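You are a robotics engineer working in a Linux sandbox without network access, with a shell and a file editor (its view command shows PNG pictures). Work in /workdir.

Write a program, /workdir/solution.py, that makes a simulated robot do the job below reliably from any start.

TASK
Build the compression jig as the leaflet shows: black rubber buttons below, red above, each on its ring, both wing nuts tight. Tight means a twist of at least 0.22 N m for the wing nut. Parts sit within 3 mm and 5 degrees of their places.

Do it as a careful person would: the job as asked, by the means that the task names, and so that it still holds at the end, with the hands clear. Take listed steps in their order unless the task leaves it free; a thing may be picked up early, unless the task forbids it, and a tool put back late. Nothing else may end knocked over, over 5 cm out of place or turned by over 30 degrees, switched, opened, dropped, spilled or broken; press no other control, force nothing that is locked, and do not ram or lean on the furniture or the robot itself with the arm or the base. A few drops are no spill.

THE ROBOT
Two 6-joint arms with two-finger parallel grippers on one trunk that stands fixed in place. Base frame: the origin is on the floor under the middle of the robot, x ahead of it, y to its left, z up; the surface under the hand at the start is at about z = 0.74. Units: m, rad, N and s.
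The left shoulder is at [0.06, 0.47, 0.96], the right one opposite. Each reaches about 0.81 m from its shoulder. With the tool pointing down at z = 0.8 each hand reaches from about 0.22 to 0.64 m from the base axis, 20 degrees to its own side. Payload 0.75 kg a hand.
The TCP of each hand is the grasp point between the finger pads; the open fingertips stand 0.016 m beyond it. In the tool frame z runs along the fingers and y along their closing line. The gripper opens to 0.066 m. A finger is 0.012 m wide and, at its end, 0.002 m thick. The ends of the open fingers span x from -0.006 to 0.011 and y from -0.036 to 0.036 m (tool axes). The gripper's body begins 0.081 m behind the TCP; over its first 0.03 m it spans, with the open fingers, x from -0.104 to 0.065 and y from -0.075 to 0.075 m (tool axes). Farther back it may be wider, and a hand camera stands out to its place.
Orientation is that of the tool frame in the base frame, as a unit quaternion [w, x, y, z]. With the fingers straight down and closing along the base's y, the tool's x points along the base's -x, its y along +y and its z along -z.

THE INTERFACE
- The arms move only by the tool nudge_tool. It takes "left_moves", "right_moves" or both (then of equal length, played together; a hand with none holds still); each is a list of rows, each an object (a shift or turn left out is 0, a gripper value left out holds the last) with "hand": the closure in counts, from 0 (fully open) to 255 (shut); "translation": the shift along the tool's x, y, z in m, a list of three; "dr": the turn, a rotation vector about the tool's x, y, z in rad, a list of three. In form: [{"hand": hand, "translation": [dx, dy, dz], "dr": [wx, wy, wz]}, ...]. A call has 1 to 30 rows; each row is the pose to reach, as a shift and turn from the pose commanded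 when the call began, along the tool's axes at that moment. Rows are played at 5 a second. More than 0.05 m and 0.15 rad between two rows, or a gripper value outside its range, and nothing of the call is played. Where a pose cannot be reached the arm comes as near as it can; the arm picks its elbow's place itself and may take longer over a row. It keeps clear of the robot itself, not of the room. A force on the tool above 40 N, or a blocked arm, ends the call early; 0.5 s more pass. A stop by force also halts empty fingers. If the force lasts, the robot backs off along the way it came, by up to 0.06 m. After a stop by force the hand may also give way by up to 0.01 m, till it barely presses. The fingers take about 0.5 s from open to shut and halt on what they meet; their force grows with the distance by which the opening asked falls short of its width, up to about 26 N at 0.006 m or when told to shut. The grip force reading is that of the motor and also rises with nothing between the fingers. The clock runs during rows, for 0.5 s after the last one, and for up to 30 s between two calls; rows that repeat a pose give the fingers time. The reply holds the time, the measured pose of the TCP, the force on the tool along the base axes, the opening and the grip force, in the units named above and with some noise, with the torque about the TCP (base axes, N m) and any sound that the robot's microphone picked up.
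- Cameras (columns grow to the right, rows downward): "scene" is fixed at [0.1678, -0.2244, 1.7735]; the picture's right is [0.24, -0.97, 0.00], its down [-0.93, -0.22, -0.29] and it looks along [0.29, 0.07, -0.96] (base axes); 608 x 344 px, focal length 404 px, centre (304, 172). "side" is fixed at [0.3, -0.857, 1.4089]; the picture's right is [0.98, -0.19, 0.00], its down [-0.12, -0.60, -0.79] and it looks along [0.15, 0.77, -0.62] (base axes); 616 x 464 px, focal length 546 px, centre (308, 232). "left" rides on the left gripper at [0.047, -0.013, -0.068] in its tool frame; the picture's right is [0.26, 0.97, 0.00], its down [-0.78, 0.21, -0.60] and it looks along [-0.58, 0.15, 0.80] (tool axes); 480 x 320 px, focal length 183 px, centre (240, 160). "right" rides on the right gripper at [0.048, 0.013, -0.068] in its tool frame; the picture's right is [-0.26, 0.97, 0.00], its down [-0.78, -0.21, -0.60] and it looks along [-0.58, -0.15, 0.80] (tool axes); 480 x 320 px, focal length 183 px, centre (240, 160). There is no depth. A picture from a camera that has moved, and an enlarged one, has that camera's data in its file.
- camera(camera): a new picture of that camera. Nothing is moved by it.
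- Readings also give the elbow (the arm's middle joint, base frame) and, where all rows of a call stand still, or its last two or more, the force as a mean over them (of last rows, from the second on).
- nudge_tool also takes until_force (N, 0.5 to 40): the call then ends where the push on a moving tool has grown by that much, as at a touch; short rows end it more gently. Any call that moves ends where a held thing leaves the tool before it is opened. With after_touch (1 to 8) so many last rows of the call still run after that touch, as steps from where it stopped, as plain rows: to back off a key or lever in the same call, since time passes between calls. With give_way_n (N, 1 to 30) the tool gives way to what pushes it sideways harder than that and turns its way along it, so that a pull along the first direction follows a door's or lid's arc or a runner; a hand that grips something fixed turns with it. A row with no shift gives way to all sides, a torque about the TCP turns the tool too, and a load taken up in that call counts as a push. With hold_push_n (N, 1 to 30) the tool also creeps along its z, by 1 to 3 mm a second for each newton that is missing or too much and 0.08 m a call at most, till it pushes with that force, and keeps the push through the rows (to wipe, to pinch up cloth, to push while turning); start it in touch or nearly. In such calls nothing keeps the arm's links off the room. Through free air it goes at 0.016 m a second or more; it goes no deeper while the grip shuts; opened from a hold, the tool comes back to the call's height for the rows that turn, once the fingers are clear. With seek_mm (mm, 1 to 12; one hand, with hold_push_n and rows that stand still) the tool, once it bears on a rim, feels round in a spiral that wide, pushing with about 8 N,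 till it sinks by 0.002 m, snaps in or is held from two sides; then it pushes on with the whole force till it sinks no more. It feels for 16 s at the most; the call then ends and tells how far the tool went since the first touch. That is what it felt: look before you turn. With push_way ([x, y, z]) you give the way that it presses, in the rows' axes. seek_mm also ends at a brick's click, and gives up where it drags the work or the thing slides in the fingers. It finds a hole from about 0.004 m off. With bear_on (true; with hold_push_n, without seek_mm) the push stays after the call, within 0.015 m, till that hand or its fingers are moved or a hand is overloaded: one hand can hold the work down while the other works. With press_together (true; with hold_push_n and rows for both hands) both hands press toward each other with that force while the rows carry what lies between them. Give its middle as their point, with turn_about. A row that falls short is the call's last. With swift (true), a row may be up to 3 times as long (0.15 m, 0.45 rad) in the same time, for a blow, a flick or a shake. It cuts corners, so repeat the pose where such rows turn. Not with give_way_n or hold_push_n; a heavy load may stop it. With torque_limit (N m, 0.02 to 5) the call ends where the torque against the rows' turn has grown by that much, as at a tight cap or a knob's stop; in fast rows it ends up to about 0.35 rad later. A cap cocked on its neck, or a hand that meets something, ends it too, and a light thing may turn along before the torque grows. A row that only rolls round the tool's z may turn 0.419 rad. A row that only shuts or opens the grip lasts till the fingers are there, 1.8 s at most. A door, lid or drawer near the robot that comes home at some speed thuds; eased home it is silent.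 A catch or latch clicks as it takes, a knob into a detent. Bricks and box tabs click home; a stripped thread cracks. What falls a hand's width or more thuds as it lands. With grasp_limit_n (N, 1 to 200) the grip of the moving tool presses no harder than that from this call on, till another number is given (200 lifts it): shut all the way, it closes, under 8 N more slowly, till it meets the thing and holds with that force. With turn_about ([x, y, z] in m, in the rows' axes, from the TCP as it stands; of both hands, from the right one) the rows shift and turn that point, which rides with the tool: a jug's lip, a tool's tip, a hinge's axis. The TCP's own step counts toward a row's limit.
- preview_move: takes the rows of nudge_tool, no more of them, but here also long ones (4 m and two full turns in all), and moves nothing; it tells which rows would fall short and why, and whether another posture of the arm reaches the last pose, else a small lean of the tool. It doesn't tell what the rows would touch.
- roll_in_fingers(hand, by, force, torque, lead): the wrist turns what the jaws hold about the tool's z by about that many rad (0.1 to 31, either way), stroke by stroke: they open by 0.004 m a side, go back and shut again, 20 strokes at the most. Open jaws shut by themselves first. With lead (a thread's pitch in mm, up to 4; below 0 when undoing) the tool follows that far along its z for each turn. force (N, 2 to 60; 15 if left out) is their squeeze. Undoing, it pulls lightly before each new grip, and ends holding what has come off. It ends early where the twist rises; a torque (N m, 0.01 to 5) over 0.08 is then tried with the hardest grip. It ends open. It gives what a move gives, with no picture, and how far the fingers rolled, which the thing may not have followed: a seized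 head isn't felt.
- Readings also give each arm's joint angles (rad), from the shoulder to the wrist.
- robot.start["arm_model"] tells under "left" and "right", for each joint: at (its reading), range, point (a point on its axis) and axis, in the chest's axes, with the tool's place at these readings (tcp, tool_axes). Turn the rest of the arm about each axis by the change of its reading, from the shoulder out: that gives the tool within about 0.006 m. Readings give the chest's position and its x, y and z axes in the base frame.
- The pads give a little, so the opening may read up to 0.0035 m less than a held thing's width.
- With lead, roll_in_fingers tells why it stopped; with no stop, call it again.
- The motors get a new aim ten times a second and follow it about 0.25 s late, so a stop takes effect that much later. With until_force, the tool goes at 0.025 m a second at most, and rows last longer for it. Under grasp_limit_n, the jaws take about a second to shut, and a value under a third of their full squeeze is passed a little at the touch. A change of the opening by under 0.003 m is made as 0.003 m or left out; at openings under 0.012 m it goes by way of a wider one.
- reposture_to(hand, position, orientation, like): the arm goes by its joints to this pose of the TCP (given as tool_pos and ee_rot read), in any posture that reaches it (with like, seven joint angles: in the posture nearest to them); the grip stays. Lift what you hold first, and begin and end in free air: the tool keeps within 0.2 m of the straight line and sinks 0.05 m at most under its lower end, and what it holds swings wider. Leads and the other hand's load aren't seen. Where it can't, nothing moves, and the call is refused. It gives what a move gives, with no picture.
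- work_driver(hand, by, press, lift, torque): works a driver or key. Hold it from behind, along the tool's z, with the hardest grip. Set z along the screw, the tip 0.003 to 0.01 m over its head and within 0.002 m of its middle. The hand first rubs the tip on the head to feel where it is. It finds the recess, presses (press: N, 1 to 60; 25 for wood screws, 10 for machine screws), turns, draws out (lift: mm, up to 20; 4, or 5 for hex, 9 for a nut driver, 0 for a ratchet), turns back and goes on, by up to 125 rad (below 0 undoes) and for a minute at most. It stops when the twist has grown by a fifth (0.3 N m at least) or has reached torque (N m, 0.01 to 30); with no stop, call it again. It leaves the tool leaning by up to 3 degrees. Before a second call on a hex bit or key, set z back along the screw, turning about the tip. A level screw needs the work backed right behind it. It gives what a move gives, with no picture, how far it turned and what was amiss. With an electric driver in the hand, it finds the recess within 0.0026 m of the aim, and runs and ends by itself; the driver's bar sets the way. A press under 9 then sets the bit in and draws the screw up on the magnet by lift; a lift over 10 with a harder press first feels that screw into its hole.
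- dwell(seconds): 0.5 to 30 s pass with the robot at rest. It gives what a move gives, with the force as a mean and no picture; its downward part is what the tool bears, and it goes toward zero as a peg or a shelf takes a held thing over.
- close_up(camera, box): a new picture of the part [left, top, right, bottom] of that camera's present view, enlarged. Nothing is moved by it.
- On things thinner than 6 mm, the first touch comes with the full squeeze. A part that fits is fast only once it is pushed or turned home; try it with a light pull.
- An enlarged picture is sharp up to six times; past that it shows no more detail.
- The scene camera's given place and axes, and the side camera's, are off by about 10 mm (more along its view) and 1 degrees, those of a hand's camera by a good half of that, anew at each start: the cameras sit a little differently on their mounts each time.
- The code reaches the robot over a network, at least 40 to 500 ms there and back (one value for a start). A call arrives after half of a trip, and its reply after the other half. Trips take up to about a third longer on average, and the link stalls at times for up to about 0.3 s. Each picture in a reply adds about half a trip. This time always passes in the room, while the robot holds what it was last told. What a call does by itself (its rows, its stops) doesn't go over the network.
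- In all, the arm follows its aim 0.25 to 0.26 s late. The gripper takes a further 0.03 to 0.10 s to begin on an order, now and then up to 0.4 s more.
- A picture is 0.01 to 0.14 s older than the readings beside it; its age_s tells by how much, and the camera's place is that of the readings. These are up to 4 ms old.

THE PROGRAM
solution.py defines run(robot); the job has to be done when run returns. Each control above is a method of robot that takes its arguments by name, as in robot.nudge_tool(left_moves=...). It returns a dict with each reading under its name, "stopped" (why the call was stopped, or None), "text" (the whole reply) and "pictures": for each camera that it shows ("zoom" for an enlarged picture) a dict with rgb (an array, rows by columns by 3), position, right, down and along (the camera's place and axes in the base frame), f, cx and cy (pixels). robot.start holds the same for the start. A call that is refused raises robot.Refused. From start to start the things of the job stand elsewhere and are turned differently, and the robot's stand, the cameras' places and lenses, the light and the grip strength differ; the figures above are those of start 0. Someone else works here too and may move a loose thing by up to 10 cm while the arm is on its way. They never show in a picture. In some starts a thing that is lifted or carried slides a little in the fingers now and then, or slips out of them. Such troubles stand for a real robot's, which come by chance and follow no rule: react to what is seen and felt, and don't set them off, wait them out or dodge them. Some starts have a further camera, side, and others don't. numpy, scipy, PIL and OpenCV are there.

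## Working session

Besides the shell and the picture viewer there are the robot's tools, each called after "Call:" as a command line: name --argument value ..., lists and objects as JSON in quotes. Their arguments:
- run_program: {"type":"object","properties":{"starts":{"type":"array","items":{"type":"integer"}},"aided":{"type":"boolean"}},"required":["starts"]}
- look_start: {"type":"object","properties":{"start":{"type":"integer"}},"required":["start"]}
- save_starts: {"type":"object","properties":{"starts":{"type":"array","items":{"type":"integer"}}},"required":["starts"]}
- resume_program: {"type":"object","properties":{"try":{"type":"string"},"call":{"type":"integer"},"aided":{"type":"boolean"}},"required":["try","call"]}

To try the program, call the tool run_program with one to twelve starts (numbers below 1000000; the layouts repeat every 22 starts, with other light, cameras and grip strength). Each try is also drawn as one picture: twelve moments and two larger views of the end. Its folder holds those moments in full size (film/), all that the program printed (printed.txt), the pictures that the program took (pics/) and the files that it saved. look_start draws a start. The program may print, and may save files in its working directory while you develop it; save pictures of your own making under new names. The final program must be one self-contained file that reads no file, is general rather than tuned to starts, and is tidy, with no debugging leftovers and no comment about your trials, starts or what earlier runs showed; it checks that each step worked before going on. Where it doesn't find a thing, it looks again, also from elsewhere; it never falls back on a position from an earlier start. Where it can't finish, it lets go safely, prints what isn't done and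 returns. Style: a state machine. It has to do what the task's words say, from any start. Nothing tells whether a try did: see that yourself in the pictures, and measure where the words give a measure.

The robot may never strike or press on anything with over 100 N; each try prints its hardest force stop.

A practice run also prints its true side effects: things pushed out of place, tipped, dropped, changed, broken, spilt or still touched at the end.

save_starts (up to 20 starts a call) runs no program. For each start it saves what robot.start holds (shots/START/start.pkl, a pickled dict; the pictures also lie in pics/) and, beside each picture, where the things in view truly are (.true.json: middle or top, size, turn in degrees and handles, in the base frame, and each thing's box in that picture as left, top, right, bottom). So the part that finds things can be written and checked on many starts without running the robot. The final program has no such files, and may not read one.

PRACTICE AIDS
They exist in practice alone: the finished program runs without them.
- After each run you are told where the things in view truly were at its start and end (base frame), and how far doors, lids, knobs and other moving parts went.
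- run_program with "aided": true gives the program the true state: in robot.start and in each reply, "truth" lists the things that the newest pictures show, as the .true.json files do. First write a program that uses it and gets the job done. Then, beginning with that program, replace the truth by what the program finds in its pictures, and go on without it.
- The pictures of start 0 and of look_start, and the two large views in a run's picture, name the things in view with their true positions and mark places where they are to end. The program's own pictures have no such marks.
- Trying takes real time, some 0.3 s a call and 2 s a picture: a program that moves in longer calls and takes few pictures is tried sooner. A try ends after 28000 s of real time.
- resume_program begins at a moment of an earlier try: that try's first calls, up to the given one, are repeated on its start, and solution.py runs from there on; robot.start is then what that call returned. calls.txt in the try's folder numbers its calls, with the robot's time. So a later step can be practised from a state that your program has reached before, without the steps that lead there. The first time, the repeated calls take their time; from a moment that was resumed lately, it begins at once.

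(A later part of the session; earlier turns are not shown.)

```bash
cd /workdir; cat src/80_build.py
```

```text
# ---------------------------------------------------------------- the state machine

HOVER = 45 * MM
PLATE_MASS = 0.5
MOST_SETBACKS = 30
BUTTON_TOLERANCE = 2.0 * MM
THREAD_START, NUT_SEAT = 53 * MM, 45 * MM
CLEAR_OF_WINGS, STROKE_START, MOST_STROKES, TIGHTENING_TORQUE = 50 * MM, -PI / 2, 22, 0.3


class Builder:
    """The state machine. Each state does one step, checks it and returns the next state.

    survey -> calibrate -> choose;  choose -> drag | fetch | search | finish;  fetch -> deliver;
    deliver -> set_down | seat;  seat -> screw | inspect;  drag, set_down, screw, inspect -> choose.
    A setback in any state leads to recover and a new survey, and too many of them to give_up.
    """

    def __init__(self, robot):
        self.robot, self.bench = robot, Bench(robot)
        self.arms = [Arm(robot, side) for side in ("left", "right")]
        self.chance = np.random.default_rng(0)
        self.parked, self.calibrated, self.tight = set(), False, []
        self.route = self.wanted = self.load = self.planned = self.pull = None
        self.failed_holds, self.setbacks, self.drags, self.repeats, self.searches = [], 0, 0, 0, 0

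    def run(self):
        state = self.survey
        while state:
            try:
                state = state()
            except (Setback, self.robot.Refused) as setback:
                print(f"setback in {state.__name__}: {setback}")
                self.setbacks += 1
                state = self.recover if self.setbacks <= MOST_SETBACKS else self.give_up

    def note(self, trouble):
        """Counts a step that has to be repeated; too many of them for one part are a setback."""
        self.repeats += 1
        if self.repeats % 8 == 0:
            raise Setback(trouble)

    # moving about

    def cloud(self, arm):
        carried = [self.load.points()] if self.load and self.load.arm is arm else []
        return np.vstack([finger_points(arm.width), body_points(arm.side)] + carried)

    def travel(self, arm, goal, opening=None):
        """Takes a hand to a pose over the bench, with the other one out of the way."""
        for other in self.arms:
            if other is not arm:
                self.park(other)
        self.parked.discard(arm)
        self.fly(arm, goal, opening)

    def fly(self, arm, goal, opening=None):
        relief = self.bench.relief() if self.bench.base else Relief([Thing("beam", pose())])
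        speed = dict(pace=0.022, turn=0.11) if self.load and self.load.arm is arm else dict(pace=0.035, turn=0.22)
        arm.travel(goal, relief, self.cloud(arm), (22 if self.calibrated else 50) * MM, opening=opening, **speed)

    def park(self, arm):
        if arm not in self.parked:
            side = -arm.chain.sign
            park = pose([0.22, 0.66 * side, 0.95], spin(2, 50 * DEG * side) @ DOWN)
            if self.load and self.load.arm is arm:
                park[:3, :3] = spin(2, arm.chain.sign * (arm.chain.inverse(park)[0] - arm.q[0])) @ arm.tool[:3, :3]
            self.fly(arm, park)
            self.parked.add(arm)

    def rise(self, arm, by, **options):
        goal = shifted(arm.tool, UP * by)
        arm.go(arm.limited(arm.line(goal)), **options)

    def let_go(self, rise):
        """Opens the fingers just clear of the load and draws them up."""
        arm, grip = self.load.arm, self.load.grip
        self.load, arm.payload = None, 0.0
        arm.play([arm.aim_for(arm.read)] * 3, max(grip.opening, arm.width + 6 * MM))
        self.rise(arm, rise, pace=0.014)

    # looking

    def obstructions(self, arm, tool):
        """What may hide the base from a hand: the parts on it and the hand's load."""
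        carried = [(self.load.shape, tool @ self.load.held)] if self.load and self.load.arm is arm else []
        return [(thing.shape, thing.pose) for thing in self.bench.jig()] + carried

    def lookout(self, arm, tool):
        """A pose near this one, and turned like it, from which the hand camera sees much of the base."""
        base, view = self.bench.base, View(arm.wide, pose())
        shifts = np.array([(x, y, z) for x in range(-80, 81, 40) for y in (0, -55, 55) for z in (0, 30)]) * MM
        tools = shifted(np.tile(tool, (len(shifts), 1, 1)), shifts @ base.pose[:3, :3].T)
        clear = self.bench.relief().clearance(carry(tools, self.cloud(arm)), coarse=True) > 8 * MM
        fit = arm.reaches(arm.chain.inverse(tools)) & clear
        worth = np.full(len(tools), -np.inf)
        for k in np.flatnonzero(fit):
            view.camera, view.blockers = tools[k] @ arm.mount, [(finger_shapes(arm.width)[1], tools[k])]
            points = view.outline(base.shape, base.pose, self.obstructions(arm, tools[k]), gap=0)[0]
            stud_tops = len(set(np.sign(points[points[:, 2] > (STUD_TOP - 2) * MM, 0])))
            extent = np.ptp(points[:, 0]) if len(points) else 0
            worth[k] = len(points) / 300 + 0.15 * stud_tops + 3 * extent - 3 * norm(shifts[k])
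        return tools[worth.argmax()] if fit.any() else tool

    def sight_base(self, arm, moved=0.0):
        """The pose of the base as this hand sees it; moved is how far it may have gone since it was last seen."""
        base, others = self.bench.base, self.obstructions(arm, arm.tool)
        view = arm.look(carry(base.pose, UP * 20 * MM), 0.1)
        fit = Fit([(view, base.shape, others)], base.pose, [1.2 * MM] * 3 + [0.25 * DEG] * 3, reaches=(6, 4, 3, 2, 2))
        if moved or fit.trust < 0.75:
            reach = max(moved, 10 * MM)
            guesses = [twisted(base.pose, np.r_[0, 0, 0, 0, 0, k * reach / 0.4]) for k in sorted(range(-5, 6), key=abs)]
            wider = best_fit(view, base.shape, guesses, reach, [6 * MM, 6 * MM, 1.5 * MM, 0.4 * DEG, 0.4 * DEG, 0.1], others)
            fit = wider if moved or wider.trust > fit.trust + 0.08 else fit
        if fit.trust < 0.5 or abs(fit.pose[2, 3] - BASE_TOP) > 7 * MM:
            raise Setback("the base is not where it was")
        base.pose = on_board(fit.pose)
        return fit.pose

    def sight_loose(self, arm, thing):
        """Updates the pose of a loose part from the hand camera."""
        large = thing.kind == "plate"
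        view = arm.look(thing.place, thing.shape.radius + 16 * MM)
        others = [(t.shape, t.pose) for t in [self.bench.base] + self.bench.jig() + self.bench.loose
                  if t is not thing and norm(t.place - thing.place) < 0.2]
        fit = locate(view, thing.kind, thing.place, (20 if large else 12) * MM, self.bench.ground(), others,
                     reaches=(10, 6, 4, 3, 2))
        if not fit or fit.trust < 0.55:
            self.bench.decoys.append(thing.place.copy())
            raise Setback(f"the {thing.kind} is not where it was")
        thing.pose = fit.pose

    def sight_seated(self, arm, base, seat):
        """How far the part on a seat is from its place, and its pose; None if it is not to be seen there."""
        place = carry(base, seat.place)
        view = arm.look(place, seat.shape.radius + 10 * MM)
        others = [(s.shape, base @ s.pose) for s in self.bench.built if s is not seat] + [(SHAPES["base"], base)]
        guesses = [base @ seat.pose @ pose(R=R) for R in (headings(12, 180) if seat.kind == "nut" else [np.eye(3)])]
        spread = [4 * MM, 4 * MM, 1.0 * MM, DEG, DEG, 0.2]
        fit = best_fit(view, seat.shape, guesses, (7 if seat.kind in BUTTONS else 2) * MM, spread, others)
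        return Thing(seat.kind, fit.pose) if fit.trust > 0.5 else None

    def sight_nut(self, arm, base, seat):
        """The pose of a nut on its stud; its seat is updated with the height and turn that are seen."""
        guess = base @ seat.pose
        view = arm.look(guess[:3, 3], 28 * MM)
        turns = np.r_[0, -12, 12, -24, 24, 40:141:15] * DEG
        guesses = [guess @ pose(UP * rise * MM, R) for rise in (0, -4, -8) for R in spin(2, turns)]
        fit = best_fit(view, seat.shape, guesses, 4 * MM, [2 * MM, 2 * MM, 3 * MM, DEG, DEG, 0.3],
                       [(SHAPES["base"], base)], reaches=(10, 6, 4, 3, 2))
        if fit.trust < 0.45:
            raise Setback("the nut is not to be seen on its stud")
        seen = inv(base) @ fit.pose
        seat.pose = pose([*seat.place[:2], seen[2, 3]], spin(2, yaw_of(seen)))
        return pose(fit.pose[:3, 3], base[:3, :3] @ seat.pose[:3, :3])

    def slack_nuts(self):
        return [seat for seat in self.bench.built if seat.kind == "nut" and seat not in self.tight]

    # states

    def survey(self):
        for arm in self.arms:
            self.park(arm)
        self.bench.survey(self.load)
        if not self.calibrated:
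            return self.calibrate
        return self.deliver if self.load else self.choose

    def calibrate(self):
        calibration = Calibration(self.arms, self.bench.base.pose)
        for arm in self.arms:
            tried, mounted = [], False
            while len(calibration.readings(arm)) < 6:
                if len(tried) == 12:
                    raise Setback(f"the {arm.side} hand does not see the base")
                self.travel(arm, calibration.next_view(arm, self.bench.relief(), tried))
                tried.append(arm.q)
                mounted = mounted or fit_mount(arm)
                if mounted:
                    calibration.add_view(arm)
                    self.bench.register(calibration.base)
        self.calibrated = True
        return self.choose

    def choose(self):
        """Decides what comes next: sliding the base within reach, clearing its way, or the next part."""
        seats = self.bench.open_seats()
        if not seats and self.slack_nuts():
            return self.screw
        if not seats:
            return self.finish
        site = Site(self.arms, self.bench)
        if site.shortfall(site.start) > (8 * MM if self.bench.built or self.drags > 4 else 0) and self.drags < 9:
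            return self.plan_drag(site)
        kind, goal = seats[0].kind, self.bench.base.pose @ seats[0].pose
        strays = [thing for thing in self.bench.loose if thing.corners[:, 2].min() > BASE_TOP - 3 * MM
                  and Site.gaps(site.start, np.r_[thing.place[:2], 0][None])[0] == 0]
        if strays:
            self.wanted = [min(strays, key=lambda thing: norm(thing.place - goal[:3, 3]))]
            goal = goal if self.wanted[0].kind == kind else None
        else:
            self.wanted = [thing for thing in self.bench.loose if thing.kind == kind]
        if not self.wanted:
            return self.search
        self.route = Route(self.arms, self.bench, self.wanted[0].kind, goal, self.chance, ignore=self.wanted)
        return self.fetch

    def plan_drag(self, site):
        for ends, shifts, states in site.plans(self.chance):
            hold = site.stud_hold(self.arms, ends[0], shifts[0])
            self.wanted = site.in_the_way(states)[:1]
            if self.wanted:
                self.route = Route(self.arms, self.bench, self.wanted[0].kind, None, self.chance,
                                   [Thing("base", base_at(state)) for state in states])
                if np.isfinite(self.route.pick(self.wanted[0])[0]):
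                    return self.fetch
            elif hold:
                self.pull = (*hold, ends[0], shifts[0])
                return self.drag
        self.drags += 1
        raise Setback("no way is found to slide the base within reach")

    def drag(self):
        """Takes the base by a stud and slides it over the board."""
        arm, tool, end, shift = self.pull
        base, stud = self.bench.base, [end * STUD_X * MM, 0, 0]
        self.drags += 1
        expected = carry(base.pose, stud)
        self.travel(arm, shifted(tool, UP * 75 * MM), STUD_GRIP.opening)
        self.sight_base(arm)
        tool = shifted(tool, carry(base.pose, stud) - expected)
        arm.settle(shifted(tool, UP * 75 * MM), within=2.5 * MM, height=6 * MM)
        arm.move(tool, pace=0.014)
        arm.settle(tool, within=1.5 * MM, height=3 * MM)
        if not 3 * MM < arm.shut(STUD_GRIP.force) < 12 * MM:
            raise Setback("the stud is not between the fingers")
        start = arm.tool
        arm.follow(arm.limited(arm.line(shifted(start, np.r_[shift + 5 * MM * unit(shift), 0]))), pace=0.006, free=False)
        arm.play([arm.aim_for(arm.read)] * 2)
        arm.grip(STUD_GRIP.opening)
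        state = state_of(base.pose)
        base.pose = base_at(dragged(state, end, (arm.tool - start)[:2, 3], Site.TRAILS[0]))
        self.rise(arm, 75 * MM, pace=0.014)
        self.sight_base(arm, 40 * MM)
        return self.choose

    def fetch(self):
        """Looks at a wanted part from close by and picks it up."""
        seen = None
        for _ in range(5):
            plans = [(*self.route.pick(thing, self.failed_holds, seen), thing) for thing in self.wanted]
            cost, arm, grip, tool, thing = min(plans, key=lambda plan: plan[0])
            if not np.isfinite(cost):
                if seen is not None:
                    raise Setback(f"no way is found to pick up the {thing.kind}")
                arm = min(self.arms, key=lambda arm: norm(arm.chain.shoulder - thing.place))
                views = viewpoints(arm, thing.place, self.bench.relief(), 25 * MM)
                if not len(views):
                    raise Setback(f"the {thing.kind} is out of reach")
                self.travel(arm, views[0])
            else:
                step = difference(shifted(tool, UP * HOVER), arm.tool)
                if seen is arm and norm(step[:3]) < 20 * MM and norm(step[3:]) < 22 * DEG:
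                    break
                self.travel(arm, shifted(tool, UP * HOVER), grip.opening)
            self.sight_loose(arm, thing)
            seen, self.wanted = arm, [thing]
        else:
            raise Setback(f"no way is found to pick up the {thing.kind}")
        self.failed_holds.append(tool)
        self.take(arm, grip, tool, thing)
        self.failed_holds.pop()
        return self.deliver

    def take(self, arm, grip, tool, thing):
        over = thing.corners[:, 2].max() + 4 * MM - carry(tool, grip.fingers)[:, 2].min()
        arm.move(shifted(tool, UP * over), pace=0.014, opening=grip.opening)
        arm.settle(shifted(tool, UP * over), within=1.2 * MM, height=3 * MM)
        arm.move(shifted(tool, -UP * grip.press), pace=0.006, free=False)
        if not grip.press:
            arm.settle(tool, within=1.3 * MM, height=1.0 * MM, tries=2, free=False)
        if arm.miss(tool, FINGERTIP)[2] > 3.5 * MM:
            raise Setback(f"the fingers do not get down to the {thing.kind}")
        arm.shut(grip.force)
        load = Load(arm, grip, thing)
        if not load.is_held():
            raise Setback(f"the fingers have missed the {thing.kind}")
        self.load, arm.payload = load, PLATE_MASS * (thing.kind == "plate")
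        self.bench.loose.remove(thing)
        self.rise(arm, 35 * MM, pace=0.01)
        load.sight()

    def deliver(self):
        """Decides whether the load goes to its seat, or down on the board to be gripped anew."""
        load = self.load
        self.planned, self.rest = self.route.put(load.arm, load.grip, load.held)
        return self.seat if self.rest is None else self.set_down

    def set_down(self):
        load, arm = self.load, self.load.arm
        self.travel(arm, shifted(self.planned, UP * 30 * MM))
        load.sight()
        part = self.planned @ load.held
        lowest = min(carry(part, load.shape.corners)[:, 2].min(), carry(self.planned, load.grip.fingers)[:, 2].min())
        tool = shifted(self.planned, np.r_[(self.rest - part)[:2, 3], BOARD_TOP - lowest])
        arm.move(shifted(tool, UP * 6 * MM), pace=0.012)
        arm.move(shifted(tool, -UP * MM), pace=0.003, free=False)
        if arm.miss(tool, FINGERTIP)[2] > 1.5 * MM:
            arm.nudge(shifted(tool, -UP * MM), FINGERTIP, SHORT_REACH, free=False)
        thing = Thing(load.kind, pose([*load.pose[:2, 3], self.rest[2, 3]], self.rest[:3, :3]))
        self.bench.loose.append(thing)
        self.let_go(HOVER)
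        self.sight_loose(arm, thing)
        self.note(f"the {thing.kind} does not come to lie as it should")
        if self.route.goal is None:
            return self.choose
        self.wanted = [thing]
        return self.fetch

    def seat(self):
        """Brings the load over its seat, and sets it on its ring or slips it down its stud."""
        load, arm, seat = self.load, self.load.arm, self.bench.open_seats()[0]
        clear = 12 * MM if seat.kind in BUTTONS else STUD_TOP * MM - seat.corners[:, 2].min()
        self.travel(arm, self.lookout(arm, shifted(self.planned, UP * (clear + 22 * MM))))
        seen = load.sight(self.bench.base)
        seating = Seating(load, self.sight_base(arm), seat, self.planned)
        if not seen or norm(difference(seating.tool(0), self.planned)[3:]) > 12 * DEG:
            self.note(f"the {seat.kind} does not lie still in the fingers")
            return self.deliver
        if norm(seating.miss()[:2]) > 8 * MM:
            self.travel(arm, seating.tool(clear + 12 * MM))
        if seat.kind in BUTTONS:
            seating.set_on_ring()
        else:
            seating.slip_on(clear, self.bench.base)
            seating.slide_down((THREAD_START - NUT_SEAT) * (seat.kind == "nut"))
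        if seat.kind == "nut":
            seat.pose = pose(seat.place + UP * seating.miss()[2], spin(2, yaw_of(inv(seating.base) @ load.pose)))
        self.let_go(max(clear + 15 * MM - seating.miss()[2], HOVER))
        self.bench.built.append(seat)
        self.worker = arm
        return self.inspect

    def inspect(self):
        """Checks the part that was set last, and its neighbours if it is a button; strays count as loose again."""
        arm, last = self.worker, self.bench.built[-1]
        lookout = self.lookout(arm, arm.tool)
        if norm(lookout - arm.tool) > MM:
            self.travel(arm, lookout)
        base = self.sight_base(arm)
        for seat in [s for s in self.bench.built if s.kind == last.kind] if last.kind in BUTTONS else [last]:
            thing = self.sight_seated(arm, base, seat)
            if thing is None and seat is last:
                self.bench.built.remove(seat)
                raise Setback(f"the {seat.kind} is not to be seen on its seat")
            if thing and seat.kind in BUTTONS and norm((carry(inv(base), thing.place) - seat.place)[:2]) > BUTTON_TOLERANCE:
                self.bench.built.remove(seat)
                self.bench.loose.append(thing)
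        self.repeats = 0
        return self.choose

    def screw(self):
        """Runs a nut down its stud in half turns, and tightens it."""
        seat = self.slack_nuts()[0]
        hub, base = GRIPS["nut"][0], self.bench.base.pose

        def hold(arm, nut):
            """The grip on the hub from which the wrist has half a turn before it."""
            tools = hub.candidates(nut[None], np.zeros(1))[0]
            return tools[abs(arm.chain.sign * arm.chain.inverse(tools)[:, 5] - STROKE_START).argmin()]

        arm = min(self.arms, key=lambda arm: norm(arm.chain.shoulder - carry(base, seat.place)))
        self.travel(arm, shifted(hold(arm, base @ seat.pose), UP * 32 * MM), CLEAR_OF_WINGS)
        base = self.sight_base(arm)
        nut = self.sight_nut(arm, base, seat)
        arm.move(hold(arm, nut), pace=0.008)
        for _ in range(MOST_STROKES):
            nut = self.sight_nut(arm, base, seat)
            tool = hold(arm, nut)
            arm.settle(tool, within=1.0 * MM, height=1.2 * MM, tries=3)
            if not -5 * MM < arm.shut(hub.force) - hub.width < 3 * MM:
                raise Setback("the hub of the nut is not between the fingers")
            height = seat.corners[:, 2].min()
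            start = arm.tool
            stopped = self.stroke(arm, nut, base, slow=height < NUT_SEAT + 2.5 * MM)
            seat.pose = seat.pose @ pose(R=spin(2, yaw_of(arm.tool) - yaw_of(start)))
            arm.play([arm.aim_for(arm.read)] * 3, CLEAR_OF_WINGS)
            if stopped and "torque" in stopped and height < NUT_SEAT + 2.5 * MM:
                self.rise(arm, 35 * MM, pace=0.014)
                self.tight.append(seat)
                return self.choose
            nut = pose(nut[:3, 3], base[:3, :3] @ seat.pose[:3, :3])
            arm.go(arm.limited(self.arc(arm, nut, base, arm.chain.inverse(hold(arm, nut))[5] - arm.q[5])), turn=0.35)
        raise Setback("the nut does not come tight")

    @staticmethod
    def arc(arm, nut, base, roll, sink=0.0):
        """Joint waypoints that turn the hand about a nut's axis by this angle of its last joint."""
        axis, start = pose(nut[:3, 3], base[:3, :3]), arm.tool
        angles = np.linspace(0, -arm.chain.sign * roll, int(abs(roll) / 0.3) + 2)[1:]
        return arm.chain.inverse(axis @ pose(-UP * sink, spin(2, angles)) @ inv(axis) @ start)

    def stroke(self, arm, nut, base, slow):
        """Turns the held nut clockwise; returns why the robot stopped early, if it did."""
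        roll = arm.chain.sign * (STROKE_START + PI) - arm.q[5]
        return arm.follow(arm.limited(self.arc(arm, nut, base, roll, 1.5 * MM)), turn=0.06 if slow else 0.3,
                          free=False, relax=False, torque_limit=TIGHTENING_TORQUE)

    def search(self):
        raise Setback("a part is not found")

    def recover(self):
        """Gets both hands clear, keeping a load that is still held."""
        if self.load and not self.load.is_held():
            self.load.arm.payload, self.load = 0.0, None
        for arm in self.arms:
            if arm not in self.parked:
                if not (self.load and self.load.arm is arm):
                    arm.grip(max(arm.opening, arm.width + 10 * MM))
                self.rise(arm, np.clip(0.87 - arm.tool[2, 3], 5 * MM, 90 * MM), pace=0.012)
        return self.survey

    def finish(self):
        for arm in self.arms:
            self.park(arm)
        print("the jig is built and both wing nuts are tight")

    def give_up(self):
        print("not done:", ", ".join(seat.kind for seat in self.bench.open_seats()))


def run(robot):
    Builder(robot).run()
```

```bash
cd /workdir; cat src/10_geometry.py src/20_arm.py
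```

```text
"""Builds the compression jig with two arms; see Builder for the state machine."""
import cv2
import numpy as np
from scipy.optimize import least_squares
from scipy.spatial import ConvexHull
from scipy.spatial.transform import Rotation

PI = np.pi
MM = 0.001
DEG = PI / 180
UP = np.array([0.0, 0.0, 1.0])
inv = np.linalg.inv
norm = np.linalg.norm


class Setback(Exception):
    """A step did not work out; the state machine recovers and looks again."""


# ---------------------------------------------------------------- geometry

def spin(axis, angle):
    """Rotations about the x, y or z axis (0, 1, 2); angle may be an array."""
    angle = np.asarray(angle, float)
    i, j = (axis + 1) % 3, (axis + 2) % 3
    R = np.zeros(angle.shape + (3, 3))
    R[..., axis, axis] = 1
    R[..., i, i] = R[..., j, j] = np.cos(angle)
    R[..., j, i] = np.sin(angle)
    R[..., i, j] = -np.sin(angle)
    return R


def rot_exp(vector):
    return Rotation.from_rotvec(vector).as_matrix()


def rot_log(R):
    return Rotation.from_matrix(R).as_rotvec()


def pose(place=(0, 0, 0), R=np.eye(3)):
    """Homogeneous poses; place and R may be stacks."""
    place, R = np.asarray(place, float), np.asarray(R, float)
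    T = np.zeros(np.broadcast_shapes(place.shape[:-1], R.shape[:-2]) + (4, 4))
    T[..., :3, :3] = R
    T[..., :3, 3] = place
    T[..., 3, 3] = 1
    return T


def carry(T, points):
    """The points of a frame T, seen from the frame that T is given in."""
    return np.asarray(points, float) @ np.swapaxes(T[..., :3, :3], -1, -2) + (
        T[:3, 3] if T.ndim == 2 else T[..., None, :3, 3])


def shifted(T, shift):
    moved = T.copy()
    moved[..., :3, 3] += shift
    return moved


def twisted(T, step):
    """T shifted by step[:3] and turned by step[3:] about its own origin."""
    return pose(T[:3, 3] + step[:3], rot_exp(step[3:]) @ T[:3, :3])


def difference(A, B):
    """The step that twisted() needs to make A out of B."""
    return np.r_[A[:3, 3] - B[:3, 3], rot_log(A[:3, :3] @ B[:3, :3].T)]


def unit(v):
    return v / (norm(v, axis=-1, keepdims=True) + 1e-12)


def wrap(angle, period=2 * PI):
    return (angle + period / 2) % period - period / 2


def yaw_of(T):
    return np.arctan2(T[..., 1, 0], T[..., 0, 0])


def lean_of(T):
    """The angle between the z axis of T and the vertical, either way up."""
    return np.arccos(np.minimum(abs(T[..., 2, 2]), 1))


def levelled(T):
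    """T turned the shortest way to where its z axis is vertical."""
    axis = T[:3, 2] * np.sign(T[2, 2] + 1e-9)
    return twisted(T, np.r_[0, 0, 0, unit(np.cross(axis, UP)) * lean_of(T)])


def proper(R):
    U, _, V = np.linalg.svd(R)
    return U @ V


def jacobian(function, x, step=1e-6):
    value = function(x)
    return value, np.array([(function(x + e * step) - value) / step for e in np.eye(len(x))]).T


# ---------------------------------------------------------------- the arms

UPPER_ARM, ELBOW_BEND, FOREARM, HAND_LENGTH = 0.30585, 0.19596, 0.300, 0.19975
LEAST_BEND = 0.16
FLANGE = spin(1, PI / 2)
DOWN = np.diag([-1.0, 1.0, -1.0])
JOINT_LOW = np.array([-2.9, -1.7, 0.12, -2.9, 0.20, -2.95])
JOINT_HIGH = np.array([2.9, 1.21, 2.9, 2.9, 2.10, 2.95])
WRIST, SHORT_REACH = [3, 4, 5], [1, 3, 4, 5]
FULL_OPENING = 0.066
FINGERTIP = np.array([3.4, 0, 15.05]) * MM
NOMINAL_MOUNT = {
    "left": pose([47.6 * MM, -12.6 * MM, -68.5 * MM],
                 proper([[.2563, -.7759, -.5765], [.9666, .2059, .1526], [0, -.5963, .8027]])),
    "right": pose([47.4 * MM, 12.7 * MM, -67.4 * MM],
                  proper([[-.2563, -.7757, -.5767], [.9666, -.2056, -.1530], [0, -.5967, .8025]]))}


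class Chain:
    """Kinematics of one arm; joint vectors and poses may be stacks."""

    def __init__(self, side):
        self.sign = 1 if side == "right" else -1
        self.shoulder = np.array([0.06, -0.47 * self.sign, 0.96])

    def links(self, q):
        """Elbow, wrist centre and tool pose."""
        q, s = np.asarray(q, float), self.sign
        heading = spin(2, s * q[..., 0])
        elbow = self.shoulder + UPPER_ARM * (heading @ spin(1, q[..., 1] + ELBOW_BEND))[..., 2]
        forearm = heading @ spin(1, q[..., 1] + q[..., 2] - PI / 2)
        wrist = elbow + FOREARM * forearm[..., 0]
        R = forearm @ spin(0, s * q[..., 3]) @ spin(1, q[..., 4]) @ spin(0, s * q[..., 5]) @ FLANGE
        return elbow, wrist, pose(wrist + HAND_LENGTH * R[..., 2], R)

    def forward(self, q):
        return self.links(q)[2]

    def inverse(self, T):
        """Joints for a tool pose, elbow up; for a pose out of reach, those that come nearest."""
        s = self.sign
        w = T[..., :3, 3] - HAND_LENGTH * T[..., :3, 2] - self.shoulder
        d = norm(w, axis=-1)
        heading = np.arctan2(w[..., 1], w[..., 0])
        rise = np.arcsin(w[..., 2] / d)
        d = np.minimum(d, (UPPER_ARM + FOREARM) * np.cos(LEAST_BEND / 2 - 0.005))
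        upper = np.arccos(np.clip((UPPER_ARM ** 2 + d * d - FOREARM ** 2) / (2 * UPPER_ARM * d), -1, 1))
        lower = np.arccos(np.clip((FOREARM ** 2 + d * d - UPPER_ARM ** 2) / (2 * FOREARM * d), -1, 1))
        lift, pitch = PI / 2 - rise - upper - ELBOW_BEND, lower - rise
        M = np.swapaxes(spin(2, heading) @ spin(1, pitch), -1, -2) @ T[..., :3, :3] @ FLANGE.T
        return np.stack([s * heading, lift, pitch + PI / 2 - lift,
                         s * np.arctan2(M[..., 1, 0], -M[..., 2, 0]),
                         np.arccos(np.clip(M[..., 0, 0], -1, 1)),
                         s * np.arctan2(M[..., 0, 1], M[..., 0, 2])], -1)

    def weight_torques(self, q, payload):
        """Roughly the torque (N m) that gravity puts on each joint."""
        elbow, wrist, tool = self.links(q + np.vstack([np.zeros(6), 1e-5 * np.eye(6)]))
        hand = tool[:, 2] @ [-0.01, 0, -0.12, 1]
        energy = 9.81 * (0.85 * elbow[:, 2] + 0.44 * wrist[:, 2] + 0.72 * hand + payload * tool[:, 2, 3])
        return (energy[0] - energy[1:]) / 1e-5


class Slack:
    """Learns how far each soft joint rests from its aim: offset, sag under load and friction."""

    def __init__(self):
        self.state = np.array([[0, 0, 6], [0, 2.6, 15], [0, 3.8, 7.5], [0, 24, 3], [0, 14, 2], [0, 0, 3]]) * 1e-3
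        spread = np.array([[2, 0, 3], [3, 1, 5], [3, 1, 3], [3, 20, 2], [3, 20, 2], [3, 0, 2]]) * 1e-3
        self.covariance = np.array([np.diag(s ** 2) for s in spread])

    @staticmethod
    def terms(torques, way):
        return np.c_[np.ones(6), torques, -way]

    def lag(self, torques, way):
        return (self.state * self.terms(torques, way)).sum(1)

    def learn(self, torques, way, lag, joints, drift):
        for j, h in zip(np.flatnonzero(joints), self.terms(torques, way)[joints]):
            P = self.covariance[j] + np.diag([drift ** 2, 1e-9, 1e-8])
            gain = P @ h / (h @ P @ h + 0.002 ** 2)
            self.state[j] += gain * np.clip(lag[j] - h @ self.state[j], -0.012, 0.012)
            self.covariance[j] = P - np.outer(gain, h @ P)


class Arm:
    """One arm. Its public poses and joints are true ones: readings plus calibrated offsets."""

    def __init__(self, robot, side):
        self.robot, self.side, self.chain, self.slack = robot, side, Chain(side), Slack()
        self.offsets = np.zeros(6)
        self.mount = NOMINAL_MOUNT[side].copy()
        self.opening, self.payload = FULL_OPENING, 0.0
        self.wide = robot.camera(camera=side)["pictures"][side]
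        self.take(robot.start)
        self.aim = self.read.copy()
        self.aim_known = False

    # readings

    def take(self, reply):
        """Fuses the coarse joint readings with the finer reading of the tool's place."""
        self.reply = reply
        w, x, y, z = self.reading("ee_rot")
        tool = pose(self.reading("tool_pos"), Rotation.from_quat([x, y, z, w]).as_matrix())
        joints = self.reading("joint angles")[[0, 1, 3, 4, 5, 6]]
        weights = np.array([5, 5, 5, 1, 1, 1])
        miss, J = jacobian(lambda q: difference(self.chain.forward(q), tool) * weights, joints)
        self.read = joints - np.linalg.solve(J.T @ J + np.eye(6), J.T @ miss)

    def reading(self, name):
        return np.array(self.reply[f"{self.side}_{name}"], float)

    @property
    def q(self):
        return self.read + self.offsets

    @property
    def tool(self):
        return self.chain.forward(self.q)

    @property
    def width(self):
        return float(self.reading("grip_width"))

    def reaches(self, q, margin=0.0):
        read = q - self.offsets
        stretched = q[..., 2] < ELBOW_BEND + LEAST_BEND + margin
        return ((read > JOINT_LOW) & (read < JOINT_HIGH)).all(-1) & ~stretched

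    # motion

    def play(self, aims, opening=None, **options):
        """Sends joint aims as rows; returns why the robot stopped early, if it did."""
        if opening is not None:
            self.opening = float(np.clip(opening, 0, FULL_OPENING))
        counts = int(round(255 * (1 - self.opening / FULL_OPENING)))
        for first in range(0, len(aims), 30):
            batch = np.array(aims[first:first + 30])
            steps = inv(self.chain.forward(self.aim)) @ self.chain.forward(batch)
            rows = [{"translation": S[:3, 3].tolist(), "dr": rot_log(S[:3, :3]).tolist(), "hand": counts}
                    for S in steps]
            self.take(self.robot.nudge_tool(**{f"{self.side}_moves": rows}, **options))
            self.aim = batch[-1]
            if self.reply["stopped"]:
                self.aim, self.aim_known = self.read.copy(), False
                return self.reply["stopped"]
        return None

    def aim_for(self, read, way=np.zeros(6)):
        """The aim under which the joints come to these readings when they move that way."""
        return read - self.slack.lag(self.chain.weight_torques(read, self.payload), way)

    def spaced(self, waypoints, pace, turn):
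        """Joint rows from here through the waypoints, eased at both ends."""
        knots = np.vstack([self.q, waypoints])
        dense = np.vstack([np.linspace(a, b, 8, endpoint=False) for a, b in zip(knots, knots[1:])] + [knots[-1]])
        tools = self.chain.forward(dense)
        shifts = norm(np.diff(tools[:, :3, 3], axis=0), axis=1)
        turns = norm(rot_log(np.swapaxes(tools[:-1, :3, :3], 1, 2) @ tools[1:, :3, :3]), axis=1)
        length = np.r_[0, np.cumsum(np.maximum(shifts / pace, turns / turn) + 1e-9)]
        count = int(length[-1] + 0.6) + 1
        steps = np.ones(count)
        steps[-1] = 0.4
        marks = np.cumsum(steps) / steps.sum() * length[-1]
        return np.array([np.interp(marks, length, dense[:, j]) for j in range(6)]).T

    def follow(self, waypoints, pace=0.03, turn=0.11, opening=None, free=True, relax=True, **options):
        """Moves through joint waypoints, leading each joint by its sag and friction."""
        start = self.read
        path = self.spaced(waypoints, pace, turn) - self.offsets
        way, aims = np.zeros(6), []
        for before, after in zip(np.vstack([start, path]), path):
            way = np.where(abs(after - before) > 1e-4, np.sign(after - before), way)
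            if not aims:
                aims.append(self.aim_for(before, 0.7 * way))
            aims.append(self.aim_for(after, way))
        push = aims[-1]
        aims.append(push)
        if relax:
            aims.append(self.aim_for(path[-1]))
        known = self.aim_known
        if turn > 0.12:
            options["swift"] = True
        stopped = self.play(self.bridged(aims, turn + 0.03), opening, **options)
        blocked = (self.tool - self.chain.forward(path[-1] + self.offsets))[2, 3] > 5 * MM and self.tool[2, 3] < 0.84
        if free and not stopped and not blocked:
            last = path[-1] - np.vstack([start, path])[max(len(path) - 3, 0)]
            moved = (last * way > 0.002) & ((self.read - start) * way > 0.001) | (last * way > 0.01)
            if known:
                drift = 0.0004 + 0.002 * min(norm(self.read - start), 1)
                self.slack.learn(self.chain.weight_torques(path[-1], self.payload), way, self.read - push, moved, drift)
            else:
                self.aim = self.aim + (self.read - path[-1]) * moved
        return stopped

    def bridged(self, aims, turn):
        """The aims, with rows added wherever a step would be too long for the robot."""
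        rows, before = [], self.aim
        for aim in aims:
            step = difference(self.chain.forward(aim), self.chain.forward(before))
            count = int(max(norm(step[:3]) / 0.046, norm(step[3:]) / turn)) + 1
            rows += list(np.linspace(before, aim, count + 1)[1:])
            before = aim
        return rows

    def line(self, goal, start=None):
        """Joint waypoints for a straight move of the tool."""
        start = self.tool if start is None else start
        step = difference(goal, start)
        count = int(max(norm(step[:3]) / 0.02, norm(step[3:]) / 0.2)) + 1
        return self.chain.inverse(np.array([twisted(start, step * k / count) for k in range(1, count + 1)]))

    def move(self, goal, **options):
        path = self.line(goal)
        if norm(difference(self.chain.forward(self.limited(path[-1])), goal)[:3]) > 12 * MM:
            raise Setback(f"the {self.side} arm cannot reach its goal")
        self.go(self.limited(path), **options)

    def limited(self, q):
        """The joints q, unwound to the side where the arm is now and kept within their ranges."""
        path = np.unwrap(np.vstack([self.q, q]), axis=0)[1:].reshape(np.shape(q))
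        return np.clip(path - self.offsets, JOINT_LOW - 0.08, JOINT_HIGH + 0.08 * (np.arange(6) != 1)) + self.offsets

    def go(self, waypoints, **options):
        """Like follow, for moves that nothing should stop."""
        stopped = self.follow(waypoints, **options)
        if stopped:
            raise Setback(f"the {self.side} arm was stopped: {stopped}")

    def travel(self, goal, relief, cloud, margin, **options):
        """Goes along a line in joint space, raised so that a cloud of points on the hand clears the relief."""
        if not self.aim_known:
            self.repose(self.q)
        end = self.chain.inverse(goal)
        line = np.linspace(self.q, end, int(abs(end - self.q).max() / 0.03) + 3)
        tools = self.chain.forward(line)
        points = carry(tools, cloud)
        clear = relief.clearance(points, coarse=True)
        near_ends = [max(clear[k], 4 * MM) + norm(points - points[k], axis=-1).max(1) / 3 for k in (0, -1)]
        lift = np.maximum(np.minimum(margin, np.minimum(*near_ends)) - clear, 0)
        way = np.r_[0, np.cumsum(norm(np.diff(points, axis=0), axis=-1).max(1))]
        lift = (lift - np.maximum(abs(way - way[:, None]) - 25 * MM, 0)).max(1)
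        lift = np.minimum(np.maximum.accumulate(lift), np.maximum.accumulate(lift[::-1])[::-1])
        raised = line + wrap(self.chain.inverse(shifted(tools, lift[:, None] * UP)) - line)
        self.go(self.limited(np.vstack([raised, end])), **options)

    def repose(self, q):
        """Goes to the joints q by the robot's own move, after which the aim is known exactly."""
        aim = self.aim_for(q - self.offsets)
        T = self.chain.forward(aim)
        x, y, z, w = Rotation.from_matrix(T[:3, :3]).as_quat().tolist()
        self.take(self.robot.reposture_to(hand=self.side, position=T[:3, 3].tolist(), orientation=[w, x, y, z],
                                          like=np.insert(aim, 2, 0).tolist()))
        self.aim, self.aim_known = aim, not self.reply["stopped"]

    def miss(self, goal, point, q=None):
        """How far a point of the tool is from where the goal puts it, and the turn that is left."""
        tool = self.chain.forward(self.q if q is None else q)
        return difference(tool @ pose(point), goal @ pose(point))

    def nudge(self, goal, point, joints, **options):
        """A small move with few joints: the sticky ones stay, at the price of a little lean."""
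        weights = np.array([1, 1, 0.3, 0.004, 0.004, 0.07])
        q, chosen = self.q.copy(), np.eye(6)[joints]
        for _ in range(2):
            miss, J = jacobian(lambda x: self.miss(goal, point, q + x @ chosen) * weights, np.zeros(len(joints)))
            q -= np.linalg.solve(J.T @ J + 1e-7 * np.eye(len(joints)), J.T @ miss) @ chosen
        self.go([self.limited(q)], **options)

    def settle(self, goal, point=FINGERTIP, within=0.5 * MM, height=1.5 * MM, tries=6, **options):
        """Brings a point of the tool to where the goal puts it; the wrist does the last bit."""
        for _ in range(tries):
            miss = self.miss(goal, point)
            if norm(miss[:2]) > 3 * MM or norm(miss[3:5]) > 1.5 * DEG:
                self.move(goal, **options)
            elif abs(miss[2]) > height:
                self.nudge(goal, point, SHORT_REACH, **options)
            elif norm(miss[:2]) > within or abs(miss[5]) > within / 0.1:
                self.nudge(shifted(goal, UP * miss[2]), point, WRIST, **options)
            else:
                break

    def grip(self, opening, rows=3, **options):
        self.play([self.aim] * rows, opening, **options)
        return self.width

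    def shut(self, force):
        """Shuts the fingers with this force, and returns their opening once they have come to rest."""
        width = self.grip(0, 1, grasp_limit_n=force)
        for _ in range(4):
            if width - self.grip(0, 1) < 0.4 * MM:
                break
            width = self.width
        return self.width

    # pictures

    def look(self, point, radius, tool=None):
        """A picture from the hand camera, enlarged round a ball, in the frame where the tool has this pose."""
        tool = self.tool if tool is None else tool
        box = zoom_box(self.wide, carry(inv(tool @ self.mount), point), radius)
        picture = self.robot.close_up(camera=self.side, box=box)["pictures"]["zoom"]
        return View(picture, tool @ self.mount, [(finger_shapes(self.width)[1], tool)])
```

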